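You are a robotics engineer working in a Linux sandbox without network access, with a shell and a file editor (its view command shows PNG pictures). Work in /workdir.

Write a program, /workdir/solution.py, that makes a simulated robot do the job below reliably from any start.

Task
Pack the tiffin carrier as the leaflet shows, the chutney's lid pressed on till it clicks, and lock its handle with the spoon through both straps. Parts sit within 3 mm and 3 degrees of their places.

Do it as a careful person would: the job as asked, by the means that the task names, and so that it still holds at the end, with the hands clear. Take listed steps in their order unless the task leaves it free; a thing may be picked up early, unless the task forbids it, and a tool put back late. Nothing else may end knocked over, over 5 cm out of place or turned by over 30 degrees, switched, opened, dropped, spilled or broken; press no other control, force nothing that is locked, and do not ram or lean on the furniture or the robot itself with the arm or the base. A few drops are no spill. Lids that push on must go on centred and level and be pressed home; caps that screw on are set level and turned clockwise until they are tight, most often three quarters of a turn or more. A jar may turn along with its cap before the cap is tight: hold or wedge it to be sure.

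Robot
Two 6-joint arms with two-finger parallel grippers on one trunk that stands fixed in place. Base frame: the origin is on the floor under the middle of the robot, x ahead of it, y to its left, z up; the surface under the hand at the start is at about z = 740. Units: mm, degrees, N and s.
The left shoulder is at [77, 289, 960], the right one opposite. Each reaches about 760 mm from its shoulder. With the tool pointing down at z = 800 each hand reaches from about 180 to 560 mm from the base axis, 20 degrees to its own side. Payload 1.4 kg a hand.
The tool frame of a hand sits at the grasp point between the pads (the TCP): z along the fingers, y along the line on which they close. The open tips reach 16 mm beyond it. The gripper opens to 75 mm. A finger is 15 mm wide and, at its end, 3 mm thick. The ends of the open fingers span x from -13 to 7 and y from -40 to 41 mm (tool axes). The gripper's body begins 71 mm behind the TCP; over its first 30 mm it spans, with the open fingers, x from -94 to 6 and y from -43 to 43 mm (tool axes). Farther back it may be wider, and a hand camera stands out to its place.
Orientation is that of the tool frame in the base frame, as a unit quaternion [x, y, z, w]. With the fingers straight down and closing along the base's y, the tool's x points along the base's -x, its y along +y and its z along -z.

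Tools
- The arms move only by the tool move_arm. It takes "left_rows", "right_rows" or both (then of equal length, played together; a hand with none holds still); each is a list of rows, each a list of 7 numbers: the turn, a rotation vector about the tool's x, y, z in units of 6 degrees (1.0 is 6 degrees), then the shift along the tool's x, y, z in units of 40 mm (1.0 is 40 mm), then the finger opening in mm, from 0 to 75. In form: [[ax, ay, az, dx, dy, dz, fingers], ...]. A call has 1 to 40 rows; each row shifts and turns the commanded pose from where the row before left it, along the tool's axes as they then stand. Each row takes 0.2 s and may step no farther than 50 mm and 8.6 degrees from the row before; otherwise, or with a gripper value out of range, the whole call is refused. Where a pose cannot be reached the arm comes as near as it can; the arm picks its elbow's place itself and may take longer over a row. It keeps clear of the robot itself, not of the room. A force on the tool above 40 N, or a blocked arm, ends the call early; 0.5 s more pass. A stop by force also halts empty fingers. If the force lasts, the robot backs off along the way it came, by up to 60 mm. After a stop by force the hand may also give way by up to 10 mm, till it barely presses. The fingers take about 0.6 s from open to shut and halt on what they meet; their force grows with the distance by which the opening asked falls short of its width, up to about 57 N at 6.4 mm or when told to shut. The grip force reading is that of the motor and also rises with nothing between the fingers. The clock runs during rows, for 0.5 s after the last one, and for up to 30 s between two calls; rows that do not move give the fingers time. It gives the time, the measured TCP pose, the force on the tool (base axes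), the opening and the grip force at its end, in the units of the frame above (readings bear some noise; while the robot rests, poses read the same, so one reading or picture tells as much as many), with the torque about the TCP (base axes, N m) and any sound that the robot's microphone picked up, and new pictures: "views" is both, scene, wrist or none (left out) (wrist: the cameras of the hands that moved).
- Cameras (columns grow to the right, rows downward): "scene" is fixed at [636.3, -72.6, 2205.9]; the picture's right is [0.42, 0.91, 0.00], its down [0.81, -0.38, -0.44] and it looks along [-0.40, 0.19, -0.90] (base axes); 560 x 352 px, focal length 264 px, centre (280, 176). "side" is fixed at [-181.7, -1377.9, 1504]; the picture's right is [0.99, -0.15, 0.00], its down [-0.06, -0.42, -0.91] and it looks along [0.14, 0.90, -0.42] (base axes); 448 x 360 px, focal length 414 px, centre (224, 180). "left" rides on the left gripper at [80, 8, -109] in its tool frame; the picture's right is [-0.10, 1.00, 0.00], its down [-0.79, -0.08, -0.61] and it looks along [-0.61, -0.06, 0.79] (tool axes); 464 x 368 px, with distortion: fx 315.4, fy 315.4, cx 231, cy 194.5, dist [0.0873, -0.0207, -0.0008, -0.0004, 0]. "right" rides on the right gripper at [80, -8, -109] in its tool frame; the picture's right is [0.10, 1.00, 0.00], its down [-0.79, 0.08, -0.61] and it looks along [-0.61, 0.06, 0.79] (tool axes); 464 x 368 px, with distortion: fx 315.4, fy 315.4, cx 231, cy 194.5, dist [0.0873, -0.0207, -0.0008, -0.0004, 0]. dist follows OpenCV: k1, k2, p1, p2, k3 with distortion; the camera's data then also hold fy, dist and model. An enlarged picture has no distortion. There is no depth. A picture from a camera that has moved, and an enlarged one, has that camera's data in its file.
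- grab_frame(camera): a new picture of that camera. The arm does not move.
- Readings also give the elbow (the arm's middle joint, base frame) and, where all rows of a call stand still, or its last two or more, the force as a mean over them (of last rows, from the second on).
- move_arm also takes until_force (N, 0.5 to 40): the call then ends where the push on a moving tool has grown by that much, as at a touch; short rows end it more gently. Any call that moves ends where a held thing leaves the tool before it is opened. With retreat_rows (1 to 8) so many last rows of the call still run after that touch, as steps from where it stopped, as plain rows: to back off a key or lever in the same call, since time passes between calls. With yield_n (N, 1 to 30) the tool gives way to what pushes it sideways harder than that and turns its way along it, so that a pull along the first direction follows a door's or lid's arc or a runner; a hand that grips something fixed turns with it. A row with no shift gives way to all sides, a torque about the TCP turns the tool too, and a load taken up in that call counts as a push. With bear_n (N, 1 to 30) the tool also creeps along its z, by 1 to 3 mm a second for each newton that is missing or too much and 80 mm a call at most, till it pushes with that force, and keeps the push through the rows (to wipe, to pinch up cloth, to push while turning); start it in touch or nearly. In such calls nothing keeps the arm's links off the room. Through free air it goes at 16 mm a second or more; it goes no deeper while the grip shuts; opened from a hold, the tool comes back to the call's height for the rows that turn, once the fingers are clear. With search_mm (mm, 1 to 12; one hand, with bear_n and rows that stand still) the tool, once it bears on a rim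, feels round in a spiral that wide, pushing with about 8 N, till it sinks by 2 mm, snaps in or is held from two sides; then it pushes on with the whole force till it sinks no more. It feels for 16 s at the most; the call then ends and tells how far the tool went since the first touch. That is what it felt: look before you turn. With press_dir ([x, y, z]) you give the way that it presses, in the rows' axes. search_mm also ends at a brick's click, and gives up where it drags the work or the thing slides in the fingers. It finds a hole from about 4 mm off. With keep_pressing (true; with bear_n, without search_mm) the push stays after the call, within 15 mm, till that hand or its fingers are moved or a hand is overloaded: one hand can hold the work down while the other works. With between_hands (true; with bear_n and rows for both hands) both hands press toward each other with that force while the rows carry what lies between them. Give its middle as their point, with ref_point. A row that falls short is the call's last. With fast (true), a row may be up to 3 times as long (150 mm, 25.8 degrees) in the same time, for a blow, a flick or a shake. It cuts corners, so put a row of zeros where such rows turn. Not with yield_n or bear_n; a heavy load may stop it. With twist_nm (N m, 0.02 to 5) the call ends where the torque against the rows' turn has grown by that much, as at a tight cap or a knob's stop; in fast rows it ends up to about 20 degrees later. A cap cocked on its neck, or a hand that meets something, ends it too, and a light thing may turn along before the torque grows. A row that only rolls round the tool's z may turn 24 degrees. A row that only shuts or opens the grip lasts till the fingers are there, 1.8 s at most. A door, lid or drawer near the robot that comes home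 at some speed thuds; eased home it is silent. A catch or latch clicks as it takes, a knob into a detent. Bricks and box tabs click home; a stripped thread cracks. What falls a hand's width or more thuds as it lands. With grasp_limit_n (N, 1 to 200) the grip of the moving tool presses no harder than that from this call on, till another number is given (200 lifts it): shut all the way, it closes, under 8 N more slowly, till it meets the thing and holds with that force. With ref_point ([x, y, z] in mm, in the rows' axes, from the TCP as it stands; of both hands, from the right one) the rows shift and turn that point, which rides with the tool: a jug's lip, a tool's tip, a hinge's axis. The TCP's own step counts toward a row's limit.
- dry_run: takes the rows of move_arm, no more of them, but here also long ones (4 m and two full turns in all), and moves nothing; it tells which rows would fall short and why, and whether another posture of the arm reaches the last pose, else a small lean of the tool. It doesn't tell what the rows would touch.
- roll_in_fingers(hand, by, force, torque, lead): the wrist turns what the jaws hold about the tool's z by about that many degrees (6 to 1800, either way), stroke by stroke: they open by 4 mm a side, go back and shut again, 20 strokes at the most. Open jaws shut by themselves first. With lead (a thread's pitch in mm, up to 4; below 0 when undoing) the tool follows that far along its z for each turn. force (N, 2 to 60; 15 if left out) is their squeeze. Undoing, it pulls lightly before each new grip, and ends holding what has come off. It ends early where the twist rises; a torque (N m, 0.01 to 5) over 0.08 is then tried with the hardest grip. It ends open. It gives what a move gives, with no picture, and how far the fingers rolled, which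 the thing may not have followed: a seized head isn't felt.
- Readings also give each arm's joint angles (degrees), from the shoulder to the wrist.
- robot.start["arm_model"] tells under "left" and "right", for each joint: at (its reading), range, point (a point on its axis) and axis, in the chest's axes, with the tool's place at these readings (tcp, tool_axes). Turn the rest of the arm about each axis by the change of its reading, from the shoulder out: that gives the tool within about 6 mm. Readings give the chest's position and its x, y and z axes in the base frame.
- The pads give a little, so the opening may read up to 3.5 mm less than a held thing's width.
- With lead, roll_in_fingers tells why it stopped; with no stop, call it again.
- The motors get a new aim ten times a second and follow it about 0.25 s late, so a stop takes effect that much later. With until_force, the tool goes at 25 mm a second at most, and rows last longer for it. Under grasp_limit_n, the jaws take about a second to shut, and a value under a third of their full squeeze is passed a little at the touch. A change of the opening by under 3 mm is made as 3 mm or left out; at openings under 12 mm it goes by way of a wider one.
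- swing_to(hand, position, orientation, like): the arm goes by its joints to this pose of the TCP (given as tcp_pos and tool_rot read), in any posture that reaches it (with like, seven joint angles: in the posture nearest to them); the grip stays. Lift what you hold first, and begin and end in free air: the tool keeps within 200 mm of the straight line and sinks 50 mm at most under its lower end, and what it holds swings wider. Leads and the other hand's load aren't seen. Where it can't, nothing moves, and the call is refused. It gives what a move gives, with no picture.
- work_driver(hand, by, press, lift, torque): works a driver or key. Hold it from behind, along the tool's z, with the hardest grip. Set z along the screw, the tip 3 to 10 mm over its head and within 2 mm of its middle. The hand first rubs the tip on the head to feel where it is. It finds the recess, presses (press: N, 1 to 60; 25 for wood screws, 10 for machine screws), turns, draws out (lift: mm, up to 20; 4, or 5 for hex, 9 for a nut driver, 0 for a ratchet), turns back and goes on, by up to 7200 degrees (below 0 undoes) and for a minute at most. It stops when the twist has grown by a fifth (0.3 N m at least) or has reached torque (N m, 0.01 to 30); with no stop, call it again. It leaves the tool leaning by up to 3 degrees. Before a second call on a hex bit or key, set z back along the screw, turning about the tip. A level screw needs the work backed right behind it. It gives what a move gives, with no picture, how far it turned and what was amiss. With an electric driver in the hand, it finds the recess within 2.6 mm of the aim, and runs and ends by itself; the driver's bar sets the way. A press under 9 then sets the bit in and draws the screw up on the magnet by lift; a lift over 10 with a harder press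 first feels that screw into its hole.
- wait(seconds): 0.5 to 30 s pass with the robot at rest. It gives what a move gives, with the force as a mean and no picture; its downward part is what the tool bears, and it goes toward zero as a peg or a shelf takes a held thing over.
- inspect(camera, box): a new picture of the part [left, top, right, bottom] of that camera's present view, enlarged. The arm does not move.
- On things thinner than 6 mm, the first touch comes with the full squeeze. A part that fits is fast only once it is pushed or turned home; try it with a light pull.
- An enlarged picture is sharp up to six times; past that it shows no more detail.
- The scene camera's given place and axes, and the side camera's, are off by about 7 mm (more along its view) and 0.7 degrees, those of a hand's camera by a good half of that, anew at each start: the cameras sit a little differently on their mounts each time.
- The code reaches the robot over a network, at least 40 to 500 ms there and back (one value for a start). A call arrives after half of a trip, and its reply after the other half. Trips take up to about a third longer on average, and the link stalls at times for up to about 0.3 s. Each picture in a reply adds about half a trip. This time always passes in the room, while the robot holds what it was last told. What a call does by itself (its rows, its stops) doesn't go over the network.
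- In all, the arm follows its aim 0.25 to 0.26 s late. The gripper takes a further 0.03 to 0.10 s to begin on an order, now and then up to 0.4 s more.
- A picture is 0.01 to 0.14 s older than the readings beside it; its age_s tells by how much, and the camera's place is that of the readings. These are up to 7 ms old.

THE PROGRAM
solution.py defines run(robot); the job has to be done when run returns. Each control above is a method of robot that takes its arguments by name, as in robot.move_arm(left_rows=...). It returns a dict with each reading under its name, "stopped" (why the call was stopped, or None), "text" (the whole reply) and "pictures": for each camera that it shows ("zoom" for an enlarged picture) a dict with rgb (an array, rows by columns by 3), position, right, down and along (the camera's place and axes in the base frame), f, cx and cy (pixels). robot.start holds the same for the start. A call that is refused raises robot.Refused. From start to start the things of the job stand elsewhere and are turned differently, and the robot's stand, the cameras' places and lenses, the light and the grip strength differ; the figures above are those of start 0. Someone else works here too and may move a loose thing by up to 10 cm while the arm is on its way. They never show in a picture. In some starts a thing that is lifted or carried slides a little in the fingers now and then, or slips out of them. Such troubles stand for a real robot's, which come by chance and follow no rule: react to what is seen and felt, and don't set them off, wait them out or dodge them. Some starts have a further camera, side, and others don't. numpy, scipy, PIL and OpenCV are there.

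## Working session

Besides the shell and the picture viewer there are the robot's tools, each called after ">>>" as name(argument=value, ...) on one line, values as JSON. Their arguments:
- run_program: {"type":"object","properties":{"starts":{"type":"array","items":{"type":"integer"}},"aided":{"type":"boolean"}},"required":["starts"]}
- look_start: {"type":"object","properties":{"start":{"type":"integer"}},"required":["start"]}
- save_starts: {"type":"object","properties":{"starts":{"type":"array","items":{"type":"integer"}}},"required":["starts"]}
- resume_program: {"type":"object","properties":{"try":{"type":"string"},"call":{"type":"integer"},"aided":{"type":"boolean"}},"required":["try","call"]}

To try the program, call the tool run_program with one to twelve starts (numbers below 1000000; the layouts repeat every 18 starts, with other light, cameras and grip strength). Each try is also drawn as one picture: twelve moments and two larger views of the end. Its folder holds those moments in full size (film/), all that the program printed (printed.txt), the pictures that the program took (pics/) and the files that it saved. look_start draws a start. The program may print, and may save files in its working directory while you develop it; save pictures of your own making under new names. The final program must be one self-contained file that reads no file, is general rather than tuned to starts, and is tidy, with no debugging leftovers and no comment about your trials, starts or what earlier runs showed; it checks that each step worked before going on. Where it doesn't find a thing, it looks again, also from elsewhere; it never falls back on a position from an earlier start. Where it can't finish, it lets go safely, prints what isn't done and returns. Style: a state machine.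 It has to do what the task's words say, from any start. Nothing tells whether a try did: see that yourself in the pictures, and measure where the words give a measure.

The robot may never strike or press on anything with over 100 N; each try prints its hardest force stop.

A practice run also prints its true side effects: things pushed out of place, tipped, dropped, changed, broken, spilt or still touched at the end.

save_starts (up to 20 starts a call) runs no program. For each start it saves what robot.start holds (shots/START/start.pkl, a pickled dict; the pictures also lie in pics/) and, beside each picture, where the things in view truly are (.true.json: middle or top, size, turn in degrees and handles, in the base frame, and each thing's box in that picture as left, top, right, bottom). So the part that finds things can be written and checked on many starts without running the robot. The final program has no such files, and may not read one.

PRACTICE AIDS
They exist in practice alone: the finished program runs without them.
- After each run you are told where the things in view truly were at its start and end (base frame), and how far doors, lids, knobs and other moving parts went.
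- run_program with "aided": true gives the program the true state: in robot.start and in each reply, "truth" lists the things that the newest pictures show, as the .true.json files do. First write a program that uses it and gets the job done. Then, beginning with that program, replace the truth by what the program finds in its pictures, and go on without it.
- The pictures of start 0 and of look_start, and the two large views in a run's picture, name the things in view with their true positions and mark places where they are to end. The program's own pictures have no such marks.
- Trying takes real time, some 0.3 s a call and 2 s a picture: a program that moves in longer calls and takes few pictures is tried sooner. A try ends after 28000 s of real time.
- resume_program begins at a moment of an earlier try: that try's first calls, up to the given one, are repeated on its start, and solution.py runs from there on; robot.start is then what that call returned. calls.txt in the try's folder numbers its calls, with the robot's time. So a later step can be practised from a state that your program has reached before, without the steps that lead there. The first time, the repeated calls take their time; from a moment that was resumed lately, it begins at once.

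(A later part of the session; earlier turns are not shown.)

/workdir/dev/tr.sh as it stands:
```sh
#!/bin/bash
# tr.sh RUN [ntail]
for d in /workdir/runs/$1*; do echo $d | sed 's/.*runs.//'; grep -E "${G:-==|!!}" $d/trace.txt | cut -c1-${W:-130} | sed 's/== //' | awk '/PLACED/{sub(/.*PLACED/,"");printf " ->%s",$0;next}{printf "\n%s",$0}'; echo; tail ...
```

```bash
cd /workdir; G='!!' W=170 dev/tr.sh 044 2
```

```text
044_start25

175 !! move_arm stopped in row 5 (left hand): the held thing left the tool; the commanded pose is now the measured one ['stopped in row 5 (left hand): the held thing left
219 !! move_arm stopped in row 5 (left hand): the held thing left the tool; the commanded pose is now the measured one ['stopped in row 5 (left hand): the held thing left
250 !! Setback: the paddu is not where it was
493 !! OFF [2.1 0.5 -0.1] t0.0 [6]
626 !! Setback: the tin is held up
881 !! move_arm None ['heard: snap']
1049 !! The carrier is packed and locked.
1049 -- report 201 455
1049 !! The carrier is packed and locked.
044_start26

187 !! move_arm stopped in row 3 (left hand): the held thing left the tool; the commanded pose is now the measured one ['stopped in row 3 (left hand): the held thing left
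189 !! Setback: the paddu is not where it was
269 !! Setback: the paddu is not where it was
352 !! move_arm stopped in row 4 (left hand): the held thing left the tool; the commanded pose is now the measured one ['stopped in row 4 (left hand): the held thing left
352 !! Setback: the left arm was stopped: stopped in row 4 (left hand): the held thing left the tool; the commanded pose is now the measured one
437 !! move_arm stopped in row 5 (right hand): the held thing left the tool; the commanded pose is now the measured one ['stopped in row 5 (right hand): the held thing le
508 !! move_arm stopped in row 12 (left hand): the held thing left the tool; the commanded pose is now the measured one ['stopped in row 12 (left hand): the held thing le
508 !! Setback: the left arm was stopped: stopped in row 12 (left hand): the held thing left the tool; the commanded pose is now the measured one
533 !! OFF [-0.6 2 -0.8] t0.0 [3]
555 !! OFF [-1.6 -2.2 -0.4] t0.0 [3]
564 !! Setback: the paddu has moved
581 !! move_arm stopped in row 3 (left hand): the held thing left the tool; the commanded pose is now the measured one ['stopped in row 3 (left hand): the held thing left
599 !! OFF [-1.9 -3.4 -0.2] t0.0 [3]
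609 !! move_arm stopped in row 3 (left hand): the held thing left the tool; the commanded pose is now the measured one ['stopped in row 3 (left hand): the held thing left
639 !! move_arm stopped in row 4 (left hand): the held thing left the tool; the commanded pose is now the measured one ['stopped in row 4 (left hand): the held thing left
641 !! Setback: the paddu is not where it was
715 !! move_arm stopped in row 4 (left hand): the held thing left the tool; the commanded pose is now the measured one ['stopped in row 4 (left hand): the held thing left
755 !! move_arm stopped in row 4 (left hand): the held thing left the tool; the commanded pose is now the measured one ['stopped in row 4 (left hand): the held thing left
760 !! Setback: the paddu is not where it was
786 !! OFF [2 -0.9 -0.1] t0.0 
811 !! move_arm stopped in row 4 (left hand): the held thing left the tool; the commanded pose is now the measured one ['stopped in row 4 (left hand): the held thing left
813 !! Setback: the paddu is not where it was
813 fingers l (42,) 42.2 0.1
813 !! Setback: the paddu is not where it was
044_start27

190 !! OFF [-0.3 2 -0.4] t0.0 [1]
203 !! move_arm stopped in row 5 (left hand): the held thing left the tool; the commanded pose is now the measured one ['stopped in row 5 (left hand): the held thing left
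291 !! move_arm stopped in row 5 (right hand): the held thing left the tool; the commanded pose is now the measured one ['stopped in row 5 (right hand): the held thing le
298 !! Setback: the paddu has slid in the fingers
309 !! move_arm stopped in row 4 (right hand): the held thing left the tool; the commanded pose is now the measured one ['stopped in row 4 (right hand): the held thing le
309 !! Setback: the right arm was stopped: stopped in row 4 (right hand): the held thing left the tool; the commanded pose is now the measured one
310 !! move_arm stopped in row 2 (right hand): the held thing left the tool; the commanded pose is now the measured one ['stopped in row 2 (right hand): the held thing le
355 !! move_arm stopped in row 5 (left hand): the held thing left the tool; the commanded pose is now the measured one ['stopped in row 5 (left hand): the held thing left
357 !! Setback: the paddu is not where it was
905 !! OFF [-1.2 1.6 -0.6] t0.0 [11]
1042 !! move_arm None ['heard: snap']
1049 !! OFF [-0.4 1.7 -0.5] t1.0 
1077 !! OFF [-0.8 -0.7 -0.8] t1.6 
1270 !! The carrier is packed and locked.
1270 -- report 234 442
1270 !! The carrier is packed and locked.
044_start28

176 !! move_arm stopped in row 3 (left hand): the held thing left the tool; the commanded pose is now the measured one ['stopped in row 3 (left hand): the held thing left
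265 !! move_arm stopped in row 4 (left hand): the held thing left the tool; the commanded pose is now the measured one ['stopped in row 4 (left hand): the held thing left
267 !! Setback: the paddu is not where it was
396 !! Setback: the paddu is not where it was
425 !! move_arm stopped in row 4 (left hand): the held thing left the tool; the commanded pose is now the measured one ['stopped in row 4 (left hand): the held thing left
527 !! move_arm stopped in row 4 (left hand): the held thing left the tool; the commanded pose is now the measured one ['stopped in row 4 (left hand): the held thing left
529 !! Setback: the idli is not where it was
605 !! move_arm stopped in row 4 (left hand): the held thing left the tool; the commanded pose is now the measured one ['stopped in row 4 (left hand): the held thing left
607 !! Setback: the idli is not where it was
685 !! move_arm stopped in row 4 (left hand): the held thing left the tool; the commanded pose is now the measured one ['stopped in row 4 (left hand): the held thing left
721 !! Setback: the idli is not where it was
871 !! OFF [-2.5 1.9 -1.] t0.0 
877 !! Setback: the idli has moved
902 !! move_arm stopped in row 3 (left hand): the held thing left the tool; the commanded pose is now the measured one ['stopped in row 3 (left hand): the held thing left
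917 !! Setback: the idli is not where it was
949 !! OFF [4.2 -15 6.8] t0.0 [7]
978 !! Setback: the idli is not where it was
978 F227 idli [269] [456.3 95.4 798.1] d [8.3 -5 0.7 0 0 0.] sup 0.56 seen 0.28 [0.3 0.8 1 0 0 0.]
978 !! Setback: the idli is not where it was
044_start30

245 !! move_arm stopped in row 5 (left hand): the held thing left the tool; the commanded pose is now the measured one ['stopped in row 5 (left hand): the held thing left
247 !! Setback: the paddu is not where it was
369 !! OFF [2.4 1 0.5] t0.0 
381 !! move_arm stopped in row 4 (left hand): the held thing left the tool; the commanded pose is now the measured one ['stopped in row 4 (left hand): the held thing left
383 !! Setback: the paddu is not where it was
399 !! Setback: the paddu has moved
466 !! Setback: the paddu is not where it was
492 !! move_arm stopped in row 1 (left hand): the held thing left the tool; the commanded pose is now the measured one ['stopped in row 1 (left hand): the held thing left
492 !! Setback: the left arm was stopped: stopped in row 1 (left hand): the held thing left the tool; the commanded pose is now the measured one
520 !! OFF [-0.2 -2.4 0.1] t0.0 
541 !! move_arm stopped in row 5 (left hand): the held thing left the tool; the commanded pose is now the measured one ['stopped in row 5 (left hand): the held thing left
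575 !! Setback: the paddu is not where it was
647 !! Setback: the paddu is not where it was
732 !! move_arm stopped in row 5 (right hand): the held thing left the tool; the commanded pose is now the measured one ['stopped in row 5 (right hand): the held thing le
864 !! Setback: the frame is not where it was
864 F170 tin [237] [504.2 20.3 739.6] d [13.2 13.4 -2.4 0 0 -0.] sup 0.37 seen 0.69 [0.5 0.2 0.5 0 0 0.]
864 !! Setback: the frame is not where it was
044_start31

198 !! OFF [-1.5 -0.7 0.8] t0.0 [1]
211 !! move_arm stopped in row 5 (left hand): the held thing left the tool; the commanded pose is now the measured one ['stopped in row 5 (left hand): the held thing left
308 !! move_arm stopped in row 4 (left hand): the held thing left the tool; the commanded pose is now the measured one ['stopped in row 4 (left hand): the held thing left
458 !! Setback: the idli is not where it was
510 !! OFF [-1.3 1 -0.4] t0.0 [6]
797 !! Setback: the frame is not where it was
846 !! move_arm stopped in row 4 (right hand): the held thing left the tool; the commanded pose is now the measured one ['stopped in row 4 (right hand): the held thing le
971 !! move_arm None ['heard: snap']
979 !! OFF [0.6 0.6 -0.4] t1.5 
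1226 !! The carrier is packed and locked.
1226 -- report 231 449
1226 !! The carrier is packed and locked.
044_start32

210 !! OFF [-1.7 -2.9 -0.4] t0.0 [1, 2, 3]
223 !! move_arm stopped in row 4 (right hand): the held thing left the tool; the commanded pose is now the measured one ['stopped in row 4 (right hand): the held thing le
260 !! move_arm stopped in row 5 (right hand): the held thing left the tool; the commanded pose is now the measured one ['stopped in row 5 (right hand): the held thing le
262 !! Setback: the paddu is not where it was
339 !! move_arm stopped in row 4 (right hand): the held thing left the tool; the commanded pose is now the measured one ['stopped in row 4 (right hand): the held thing le
379 !! Setback: the paddu is not where it was
454 !! Setback: the paddu is not where it was
576 !! move_arm stopped in row 5 (right hand): the held thing left the tool; the commanded pose is now the measured one ['stopped in row 5 (right hand): the held thing le
736 !! OFF [-1.6 -0.1 -0.4] t0.0 [6]
1071 !! OFF [0.2 0.2 1.1] t2.2 
1126 !! move_arm None ['heard: snap']
1134 !! OFF [-1.7 3.2 -1.1] t2.3 
1281 !! Setback: no hand can get a view
1288 !! Setback: no hand can get a view
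1289 !! Setback: there is no spot for the spoon
1290 !! Setback: there is no spot for the spoon
1291 !! Setback: there is no spot for the spoon
1291 -- put_aside 241 443
1291 !! Setback: there is no spot for the spoon
044_start34

225 !! Setback: the paddu is not where it was
302 !! move_arm stopped in row 4 (right hand): the held thing left the tool; the commanded pose is now the measured one ['stopped in row 4 (right hand): the held thing le
392 !! Setback: the paddu is not where it was
470 !! move_arm stopped in row 5 (right hand): the held thing left the tool; the commanded pose is now the measured one ['stopped in row 5 (right hand): the held thing le
510 !! OFF [-3.8 0.8 -0.3] t0.0 
549 !! move_arm stopped in row 5 (right hand): the held thing left the tool; the commanded pose is now the measured one ['stopped in row 5 (right hand): the held thing le
597 !! move_arm stopped in row 4 (left hand): the held thing left the tool; the commanded pose is now the measured one ['stopped in row 4 (left hand): the held thing left
783 !! Setback: the idli has slid in the fingers
904 !! OFF [1.6 -0.3 -1.] t0.0 
1033 !! move_arm stopped in row 4 (right hand): the held thing left the tool; the commanded pose is now the measured one ['stopped in row 4 (right hand): the held thing l
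1078 !! move_arm stopped in row 4 (right hand): the held thing left the tool; the commanded pose is now the measured one ['stopped in row 4 (right hand): the held thing l
1257 !! move_arm None ['heard: snap']
1265 !! OFF [2.4 -0.7 -1.1] t0.4 
1356 !! Setback: no hand can get a view
1412 !! move_arm stopped in row 4 (right hand): the held thing left the tool; the commanded pose is now the measured one ['stopped in row 4 (right hand): the held thing l
1414 !! Setback: the spoon is not where it was
1440 !! Setback: the spoon is not where it was
1538 !! Setback: the spoon is not where it was
1601 !! Setback: the spoon is not where it was
1599 -- choose 307 443
1601 !! Setback: the spoon is not where it was
```

```bash
cd /workdir; cat src/bb_parts.py src/c_arm.py
```

```text
def rectangle(x0, x1, half_width, z):
    return [(x0, -half_width, z), (x1, -half_width, z), (x1, half_width, z), (x0, half_width, z), (x0, -half_width, z)]


def strap_face(x):
    side = [(x, 11, 8), (x, 11, 140), (x, 11, 161.3), (x, 6, 168)]
    hole = [(x, -6.2, 150), (x, -6.2, 158), (x, 6.2, 158), (x, 6.2, 150), (x, -6.2, 150)]
    return [side + [(x, -y, z) for x, y, z in side[::-1]], hole]


FRAME = Shape("frame", rings=[(0, 65, 0, 3), (58, 61, 2, 7)],
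              boxes=both_ends([[(62.2, -11, 0), (64.8, 11, 150)], [(62.2, -11, 150), (64.8, -6.2, 161.3)],
                               [(62.2, 6.2, 150), (64.8, 11, 161.3)], [(62.2, -8, 158), (64.8, 8, 165)],
                               [(62.2, -6, 165), (64.8, 6, 168)]]),
              circles=[(65, 3)], lines=both_ends(strap_face(62.2) + strap_face(64.8)))
FRAME_FOOT = Shape("frame's foot", rings=FRAME.rings, circles=[(65, 3), (61, 7), (58, 7)])
STRAP_EDGES = Shape("straps", rings=FRAME.rings, lines=both_ends(strap_face(63.5)), spacing=6)
TIN = Shape("tin", rings=[(0, 56.2, 0, 5), (57.2, 60, 5.6, 46.8)], circles=[(59.4, 47), (57.8, 47), (60, 5.6)])
LID = Shape("lid", rings=[(0, 56.2, 0, 5), (57.2, 60, 5.6, 16.8)], circles=[(59.4, 17), (57.8, 17), (60, 5.6)])
CUP = Shape("chutney cup", rings=[(0, 19, 0, 2.2), (0, 22, 2.2, 25), (20.8, 22, 25, 27.6)],
            circles=[(22, 27.6), (20.8, 27.6), (22, 2.2)])
CAP = Shape("chutney lid", rings=[(0, 23.3, 0, 11.4), (23, 24, 0, 10.6), (24, 24.8, 0, 2)],
            circles=[(24, 10.8), (24.8, 0.2)])
PADDU = Shape("paddu", balls=[[(0, 0, 13), (19.75, 19.75, 14.5)]], soft=True)
IDLI = Shape("idli", balls=[[(0, 0, 10), (22.9, 22.9, 11.2)]], soft=True)
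LADDU = Shape("laddu", balls=[[(0, 0, 15), (16.7, 16.7, 16.7)]], soft=True)
HANDLE = Shape("handle",
               boxes=[[(-60.2, -17, 0), (60.2, 17, 3)]] + both_ends([
                   [(66.8, -17, 0), (74.5, 17, 3)], [(60.2, 12.4, 0), (66.8, 17, 3)], [(60.2, -17, 0), (66.8, -12.4, 3)]]),
               rods=[[(-38, 0, 38), (38, 0, 38), 9]] + both_ends(
                   [[end, (39.7, 0.9 * y, 22), 2] for y in (-11.5, 11.5) for end in ((40, y, 3), (37, 0, 36))]),
               lines=[rectangle(-74.5, 74.5, 17, 3)] + both_ends([rectangle(60.2, 66.8, 12.4, 3)]))
# The spoon's origin is the point of its shaft that ends up over the middle of the carrier.
SHAFT = [(81, 4), (-43, 4), (-83, 4), (-90, 1.5)]
SPOON = Shape("spoon", boxes=[[(-83, -4, 0), (81, 4, 3)], [(-90, -1.5, 0), (-83, 1.5, 3)],
                              [(84, -8, -1), (117, 8, 2.9)], [(91, -12, -4), (110, 12, 2.9)]],
              lines=[[(x, y, z) for x, y in SHAFT] + [(x, -y, z) for x, y in SHAFT[::-1]] for z in (0.3, 3)]
              + [around(24)[1:] * [-20.3, 14, 0] + [100.3, 0, 3]])
REST = Shape("spoon rest", boxes=[[(-49, -18, 0), (49, 18, 4)]] + both_ends([[(49, -20, 0), (59, 20, 15)]]),
             lines=both_ends([rectangle(49, 59, 20, 15)]) + [[(-49, y, 4), (49, y, 4)] for y in (-18, 18)])

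STAND_X, STAND_Z = 152, 872
STAND = Thing(Shape("robot's stand", boxes=[[(-90, -450, 812), (STAND_X, 450, STAND_Z)]],
                    rods=[[(-70, 0, STAND_Z), (-70, 0, 1500), 45]]), np.eye(4))
WRIST = (-44, 0, -171)
PALM = Shape("palm and camera", boxes=[[(-94, -43, -63), (8, 43, -101)], [(-44, -18, -112), (80, 18, -135)]],
             rods=[[(-44, 0, -100), (-44, 0, -200), 33], [(87, -28, -119), (87, 28, -119), 23]])
# Sections of a finger: z, x of its back and front, y of its pad and outside from the pad's end.
FINGER = np.array([[16, -6, 6.3, 0, 2], [0, -20, 6.5, 0, 5], [-9, -28, 6.8, 0, 6.5], [-20, -38, 7.2, 0.6, 11],
                   [-30, -47, 7.6, 1.2, 15.5], [-40, -59, 8, 1.8, 20], [-48, -76, 8.4, 2.4, 23.5],
                   [-53, -94, 8.6, 2.7, 26], [-70, -94, 9, 3, 26]])


def finger_corners(opening):
    """Corners by finger, section and corner."""
    z, back, front, pad, outside = FINGER.T
    corners = np.stack([np.c_[x, y + opening / 2, z] for x, y in
                        [(back, pad), (front, pad), (front, outside), (back, outside)]], 1)
    return np.array([corners, corners * [1, -1, 1]])


class Hand:
    """The shape of a hand in its tool frame."""
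    middle, size = np.array([8.0, 0, -92]), 165

    def __init__(self, opening):
        self.opening = opening

    def distance(self, points):
        x, y, z = np.moveaxis(points, -1, 0)
        back, front, pad, outside = (np.interp(-z, -FINGER[:, 0], column) for column in FINGER.T[1:])
        y = np.abs(y) - self.opening / 2
        fingers = beyond(np.maximum(0.75 * (back - x), x - front), np.maximum(pad - y, 0.95 * (y - outside)),
                         np.maximum(z - FINGER[0, 0], FINGER[-1, 0] - z))
        return np.minimum(fingers, PALM.distance(points))


def hand_points(opening):
    """A coarse cloud of points on the hand."""
    return np.vstack([grid([-94, -43, 8], [-43, 0, 43], [-63, -101, -150]), grid([-80, -10], [-35, 35], [-200]),
                      grid([70, 104], [-28, 28], [-102, -136]), finger_corners(opening)[:, [0, 2, 4, 7, 8]].reshape(-1, 3)])


# ----------------------------------------------------------------------------------------------
# Arms
# ----------------------------------------------------------------------------------------------

JOINTS = [0, 1, 3, 4, 5, 6]                                  # the third reading is no real joint
FRICTION_LAG = np.array([0.24, 0.27, 0.2, 0.27, 0.33, 0.3])  # degrees that a joint trails its aim
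LOADED_LAG = np.array([0, 0.05, 0.05, 0.2, 0.4, 0])          # further degrees for each N m on it
GEAR_PLAY = np.array([0.16, 0.03, 0.015, 0.02, 0.05, 0.04])  # degrees that a link trails its motor
DROOP = np.array([0, 0, 0, 0.09, 0.06, 0.01])                # degrees of play that weight takes up
FLEX = np.array([0, 0.04, 0.055, 0.25, 0.66, 0.48])          # degrees per N m behind the motor
MOST_BASE_ERROR = 8.0                                        # degrees that it amounts to in a joint
STIFFNESS = np.array([1.4, 1.4, 1.4, 0.175, 0.175, 0.175])   # N m per degree of the motors' springs
AIM_JITTER = np.repeat([0.7, 0.12], 3)                       # scatter of the tool's aim in each row
AIM_DOUBT = np.repeat([2.0, 0.35], 3)                        # how well it is known after a stop
LINK_MASSES = (1.47, 0.98, 0.47, 0.4, 0.65)


class Chain:
    """Kinematics of one arm: base swivel, three parallel hinges, wrist swivel and roll."""

    def __init__(self, model, chest):
        self.zero = np.array(model["at"])[JOINTS]
        self.limits = np.array(model["range"])[JOINTS]
        self.points = np.array(model["point"])[JOINTS] + chest
        self.axes = unit(np.array(model["axis"])[JOINTS])
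        rot = Rotation.from_matrix(np.transpose(model["tool_axes"])).as_matrix()
        self.tool = pose(rot, np.array(model["tcp"]) + chest)
        square = np.array([0.0, 0, 90, 90, 90, 0])
        self.tool, self.points, self.axes = self.frames(square)
        self.zero = square

    def frames(self, q):
        """Tool pose, and a point and the axis of each joint."""
        m, points, axes = np.broadcast_to(np.eye(4), q.shape[:-1] + (4, 4)), [], []
        for i, (point, axis) in enumerate(zip(self.points, self.axes)):
            points.append(transform(m, point))
            axes.append(m[..., :3, :3] @ axis)
            rot = turn(axis, q[..., i] - self.zero[i])
            m = m @ pose(rot, point - rot @ point)
        return m @ self.tool, np.stack(points, -2), np.stack(axes, -2)

    def forward(self, q):
        return self.frames(q)[0]

    def jacobian(self, q, point):
        """Shift of a point on the hand, and the hand's turn, per degree of each joint."""
        _, points, axes = self.frames(q)
        return np.swapaxes(np.concatenate([np.radians(np.cross(axes, point - points)), axes], -1), -1, -2)

    def backward(self, tool):
        """Joint angles with the elbow up; nan where the arm is too short."""
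        base, shoulder, elbow, hinge, swivel, roll = self.points
        centre = np.array([roll[0], roll[1], swivel[2]])
        wrist = transform(tool, transform(inverse(self.tool), centre))
        azimuth = heading_of(wrist - base)
        rot = turn(EZ, -azimuth) @ tool[..., :3, :3] @ self.tool[:3, :3].T
        lean = np.arctan2(rot[..., 0, 2], rot[..., 2, 2])
        side = -np.degrees(np.arcsin(np.clip(rot[..., 1, 2], -1, 1)))
        spin = np.degrees(np.arctan2(rot[..., 1, 0], rot[..., 1, 1]))
        drop = hinge[2] - centre[2]
        out = length((wrist - base)[..., :2]) + drop * np.sin(lean) - (shoulder[0] - base[0])
        up = wrist[..., 2] + drop * np.cos(lean) - shoulder[2]
        upper, fore, span = length(elbow - shoulder), length(hinge - elbow), np.hypot(out, up)
        with np.errstate(invalid="ignore"):
            lift = np.arctan2(out, up) - np.arccos((upper**2 + span**2 - fore**2) / (2 * upper * span))
            bend = np.arccos((span**2 - upper**2 - fore**2) / (2 * upper * fore))
        bend = bend - np.arctan2(*(hinge - elbow)[[0, 2]])
        angles = [azimuth * np.sign(self.axes[0, 2]), np.degrees(lift), np.degrees(bend),
                  np.degrees(lean - lift - bend), side * np.sign(self.axes[4, 0]),
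                  spin * np.sign(self.axes[5, 2])]
        return self.zero + np.stack(angles, -1)

    def margin(self, q):
        """Degrees left to the nearest joint limit or to a nearly straight elbow."""
        room = np.minimum(q - self.limits[:, 0], self.limits[:, 1] - q).min(-1)
        return np.nan_to_num(np.minimum(room, (q[..., 2] - 32) / 2), nan=-99)

    def weight_torques(self, q):
        tool, points, axes = self.frames(q)
        middles = (points[..., 1:3, :] + points[..., 2:4, :]) / 2
        hand = transform(tool, [-35, 0, -100])
        centres = [middles[..., 0, :], middles[..., 1, :], points[..., 4, :], points[..., 5, :], hand]
        torques = np.zeros(q.shape)
        for link, (mass, centre) in enumerate(zip(LINK_MASSES, centres), 2):
            lever = np.cross(axes, centre[..., None, :] - points)[..., 2] / 1000
            torques[..., :link] -= 9.81 * mass * lever[..., :link]
        return torques


class Arm:
    """One arm. Its poses are true ones: the calibration is applied to the motors' readings."""

    def __init__(self, robot, side):
        self.robot, self.side = robot, side
        self.sign = 1 if side == "left" else -1
        model = robot.start["arm_model"][side]
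        self.chain = Chain(model, np.round(robot.start["chest position"]))
        self.q = np.array(model["at"])[JOINTS]
        self.read_mount = inverse(self.chain.forward(self.q)) @ camera_pose(robot.start["pictures"][side])
        self.mount = self.read_mount.copy()
        self.offsets, self.base_error, self.flex = np.zeros(6), np.zeros(6), FLEX.copy()
        self.play, self.levelling = np.zeros(6), np.eye(4)
        self.aim, self.lag, self.load = self.q.copy(), FRICTION_LAG.copy(), 0.0
        self.doubt = np.diag(np.r_[AIM_DOUBT, np.full(6, 0.06), 0] ** 2)
        self.opening, self.way_back = 75.0, []
        self.held, self.grip, self.grasp = None, None, None
        self.read(robot.start)
        self.first_view = View(self, robot.start["pictures"][side])

    # Readings

    def read(self, reply):
        """Takes in a reply; the rounded joint angles are sharpened with the tool's pose."""
        q = np.array(reply[self.side + "_joint angles"])[JOINTS]
        rot = Rotation.from_quat(reply[self.side + "_tool_rot"]).as_matrix()
        tool = pose(rot, reply[self.side + "_tcp_pos"])
        weights = np.array([0.3, 0.3, 0.3, 0.6, 0.6, 0.6])
        jac = self.chain.jacobian(q, tool[:3, 3]) * weights[:, None]
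        miss = twist_between(self.chain.forward(q), tool) * weights
        q = q + np.linalg.solve(jac.T @ jac + np.eye(6), jac.T @ miss)
        self.play = np.clip(self.play - (q - self.q), -GEAR_PLAY, GEAR_PLAY)
        self.q = q
        self.width, self.squeeze = reply[self.side + "_gripper_width"], reply[self.side + "_finger_force"]
        self.reply = reply

    def link_angles(self, q, play=0.0):
        """The true angles behind the motors' readings."""
        torques = self.chain.weight_torques(q)
        base = np.linalg.solve(self.chain.jacobian(q, self.chain.points[0]), self.base_error)
        base /= np.maximum(1, np.abs(base).max(-1, keepdims=True) / MOST_BASE_ERROR)
        return q + self.offsets + base + self.flex * torques + DROOP * np.tanh(torques / 0.02) + play

    def pose_at(self, q, play=0.0):
        return self.levelling @ self.chain.forward(self.link_angles(q, play))

    @property
    def pose(self):
        return self.pose_at(self.q, self.play)

    def joints_for(self, tool, rounds=5):
        links = self.chain.backward(inverse(self.levelling) @ tool)
        q = links - self.offsets
        for _ in range(rounds):
            q = q + links - self.link_angles(q)
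        return q

    # Motion

    def send(self, aims, **options):
        """Plays joint aims as rows of move_arm."""
        tools = self.chain.forward(np.vstack([self.aim, aims]))
        steps = inverse(tools[:-1]) @ tools[1:]
        rows = np.c_[to_rotvec(steps[:, :3, :3]) / 6, steps[:, :3, 3] / 40,
                     np.full(len(steps), self.opening)]
        for first in range(0, len(rows), 40):
            chunk = {self.side + "_rows": rows[first:first + 40].tolist()}
            leaning = "leant on" in self.reply["text"]
            self.read(self.robot.move_arm(**chunk, **options))
            self.aim = aims[first:first + 40][-1].copy()
            if self.reply["stopped"] or "out of reach" in self.reply["text"]:
                self.aim = self.q.copy()
                self.doubt[:6, :6] += np.diag(AIM_DOUBT**2)
                raise Setback("the %s arm was stopped: %s" % (self.side, self.reply["stopped"] or "out of reach"))
            if "leant on" in self.reply["text"] and not leaning:
                raise Setback("the %s arm touches something" % self.side)

    def sag(self, q):
        """Degrees by which each joint gives way for a newton of load."""
        return np.degrees(self.chain.jacobian(q, self.chain.forward(q)[:3, 3])[2]) / 1000 / STIFFNESS

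    def jitter(self):
        """Covariance of where the joints come to rest after a move."""
        by_aim = np.linalg.inv(self.chain.jacobian(self.q, self.chain.forward(self.q)[:3, 3])) * AIM_JITTER
        return by_aim @ by_aim.T + 0.08**2 * np.eye(6)

    def follow(self, path):
        """Moves through joint angles, aiming ahead of each moving joint by its friction lag."""
        start = self.q
        moves = np.diff(np.vstack([start, path]), axis=0)
        ways = np.sign(moves) * (np.abs(moves).sum(0) > 0.03)
        lags = self.lag + LOADED_LAG * np.abs(self.chain.weight_torques(path))
        aims = np.clip(path + ways * lags + self.load * self.sag(path[-1]), *(self.chain.limits + [1, -1]).T)
        aims = in_rows(self.chain, np.vstack([self.aim, aims]))
        self.send(np.vstack([aims, aims[-1] + 0.003, aims[-1]]))
        self.learn(ways[-1], lags[-1], self.q - start)
        self.play = np.where(np.abs(moves[-1]) > 2 * GEAR_PLAY, -GEAR_PLAY * ways[-1], self.play)

    def learn(self, ways, lags, moved):
        """Kalman update, from the joints that were to move, of the commanded pose (which the robot
        does not tell), of the friction lags and of the load."""
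        used, sag, jitter = np.flatnonzero(ways), self.sag(self.q), self.jitter()
        by_aim = np.linalg.inv(self.chain.jacobian(self.q, np.array([400, 0, 800])))
        effect = np.c_[by_aim, np.diag(ways), sag]
        self.doubt += np.diag(np.r_[AIM_DOUBT / 35, np.full(6, 0.002), 0] ** 2)
        spread = effect @ self.doubt @ effect.T + jitter
        usual = np.sqrt(np.diag(spread))
        surprise = self.aim - self.q - self.load * sag - ways * (lags - 0.5 * usual * (np.abs(moved) < 0.04))
        gain = self.doubt @ effect[used].T @ np.linalg.inv(spread[np.ix_(used, used)])
        change = gain @ np.clip(surprise, -2 * usual, 2 * usual)[used]
        self.doubt -= gain @ effect[used] @ self.doubt
        self.aim, self.lag, self.load = self.aim - by_aim @ change[:6], self.lag + change[6:12], self.load + change[12]

    def correction(self, miss, point, weights):
        """The joint step against a miss that moves only those joints which are worth their jitter."""
        links, jitter = self.link_angles(self.q), self.jitter()
        gearing = (self.link_angles(self.q + np.eye(6)) - links).T
        jac = weights @ self.chain.jacobian(links, transform(self.pose, point)) @ gearing
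        best, step = np.inf, np.zeros(6)
        for used in grid(*[(0, 1)] * 6)[1:]:
            part = jac * used
            trial = np.linalg.solve(part.T @ part + 1e-3 * np.eye(6), part.T @ miss)
            cost = np.sum((miss - part @ trial) ** 2) + 0.5 * np.trace(part @ jitter @ part.T)
            if cost < best:
                best, step = cost, trial
        return step + np.where(step != 0, self.play + GEAR_PLAY * np.sign(step), 0)

    def settle(self, goal, within, point=(0, 0, 0), tries=14, loose=np.zeros(3)):
        """Brings a point of the hand to its goal by small corrections. A miss in the loose direction counts less."""
        ref, weights = pose(at=point), np.diag([1, 1, 1, 1.2, 1.2, 1.2])
        weights[:3, :3] -= 0.6 * np.outer(loose, loose)
        for attempt in range(tries):
            miss = weights @ twist_between(self.pose @ ref, goal @ ref)
            if max(length(miss[:3]), 0.7 * length(miss[3:])) < within * (1 + 0.04 * attempt):
                break
            self.follow((self.q + self.correction(miss, point, weights))[None])

    def glide(self, goal, step=15.0):
        """Moves the hand along a straight line."""
        start = self.pose
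        twist = twist_between(start, goal)
        count = int(max(length(twist[:3]) / step, length(twist[3:]) / 4)) + 1
        path = self.joints_for(nudged(start, np.linspace(0, 1, count + 1)[1:, None] * twist))
        if self.chain.margin(path).min() < -4:
            raise Setback("the %s arm cannot reach there" % self.side)
        travel = path[-1] - self.q - self.play
        still = np.abs(path - self.q - self.play).max(0) < 0.12
        self.follow(np.where(still, self.q, path + GEAR_PLAY * np.sign(travel)))

    def creep(self, goal, stride, within, point=(0, 0, 0), tries=3):
        """Moves a point of the hand along a straight line, bringing it back into line after each
        stride. False if something bars the way."""
        travel = (goal - self.pose)[:3, 3]
        way = travel / max(length(travel), 8)
        for share in np.linspace(1, 0, int(length(travel) / stride) + 2)[1:]:
            stop = shift(*-share * travel) @ goal
            self.glide(stop, step=5)
            self.settle(stop, within, point, tries, way)
            if (transform(stop, point) - transform(self.pose, point)) @ way > 4:
                return False
        return True

    def swing(self, *postures, step=5.0):
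        """Moves along straight lines in joint space."""
        self.follow(joint_path([self.q, *postures], step)[1:])

    def bear(self, rest, point, force):
        """From joint angles at which a point of the hand touches something, winds up the joints'
        springs so that the point pushes with a force."""
        jac = self.chain.jacobian(self.link_angles(rest), transform(self.pose_at(rest), point))
        aim = rest + np.degrees(jac[:3]).T @ force / 1000 / STIFFNESS
        self.send(in_rows(self.chain, np.linspace(self.aim, aim, 6)[[0, 1, 2, 3, 4, 5, 5, 5]]))

    def fingers(self, opening, force=200):
        """Moves the fingers, with the joints' springs let down so that friction holds the arm still."""
        self.opening = float(np.clip(opening, 0, 75))
        for _ in range(3):
            rest = self.q + self.load / 2 * self.sag(self.q)
            with suppress(Setback):
                self.send(in_rows(self.chain, np.array([self.aim] + 5 * [rest])), grasp_limit_n=force)
                break
        self.load = self.doubt[12] = self.doubt[:, 12] = 0.0
        self.doubt[12, 12] = 1.0

    # Camera

    def look(self):
        return View(self, self.robot.grab_frame(camera=self.side)["pictures"][self.side])

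    def look_at(self, points):
        """An enlarged picture of some points, with at most four pixels to the millimetre."""
        first, size = self.first_view, np.array(self.first_view.rgb.shape[1::-1])
        local = transform(inverse(self.pose @ self.mount), points)
        pixels = np.clip(first.project(transform(first.pose, local)), 0, size)
        share = max(((np.ptp(pixels, axis=0) + 44) / size).max(), first.focal / (4 * length(local).mean()))
        half = size * np.clip(share, 0.18, 1) / 2
        middle = np.clip((pixels.min(0) + pixels.max(0)) / 2, half, size - half)
        box = np.rint([*(middle - half), *(middle + half)]).astype(int).tolist()
        return View(self, self.robot.inspect(camera=self.side, box=box)["pictures"]["zoom"])


def joint_path(postures, step):
    parts = [np.asarray(postures[0], float)[None]]
    for a, b in itertools.pairwise(np.asarray(postures, float)):
        parts.append(np.linspace(a, b, int(np.abs(b - a).max() / step) + 2)[1:])
    return np.vstack(parts)


def in_rows(chain, aims):
    """Subdivides joint aims so that no step is too long for a row. The first aim is left out."""
    tools = chain.forward(aims)
    steps = inverse(tools[:-1]) @ tools[1:]
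    counts = np.maximum(length(steps[:, :3, 3]) / 42, length(to_rotvec(steps[:, :3, :3])) / 7.5)
    return np.vstack([np.linspace(a, b, int(n) + 2)[1:] for a, b, n in zip(aims, aims[1:], counts)])
```

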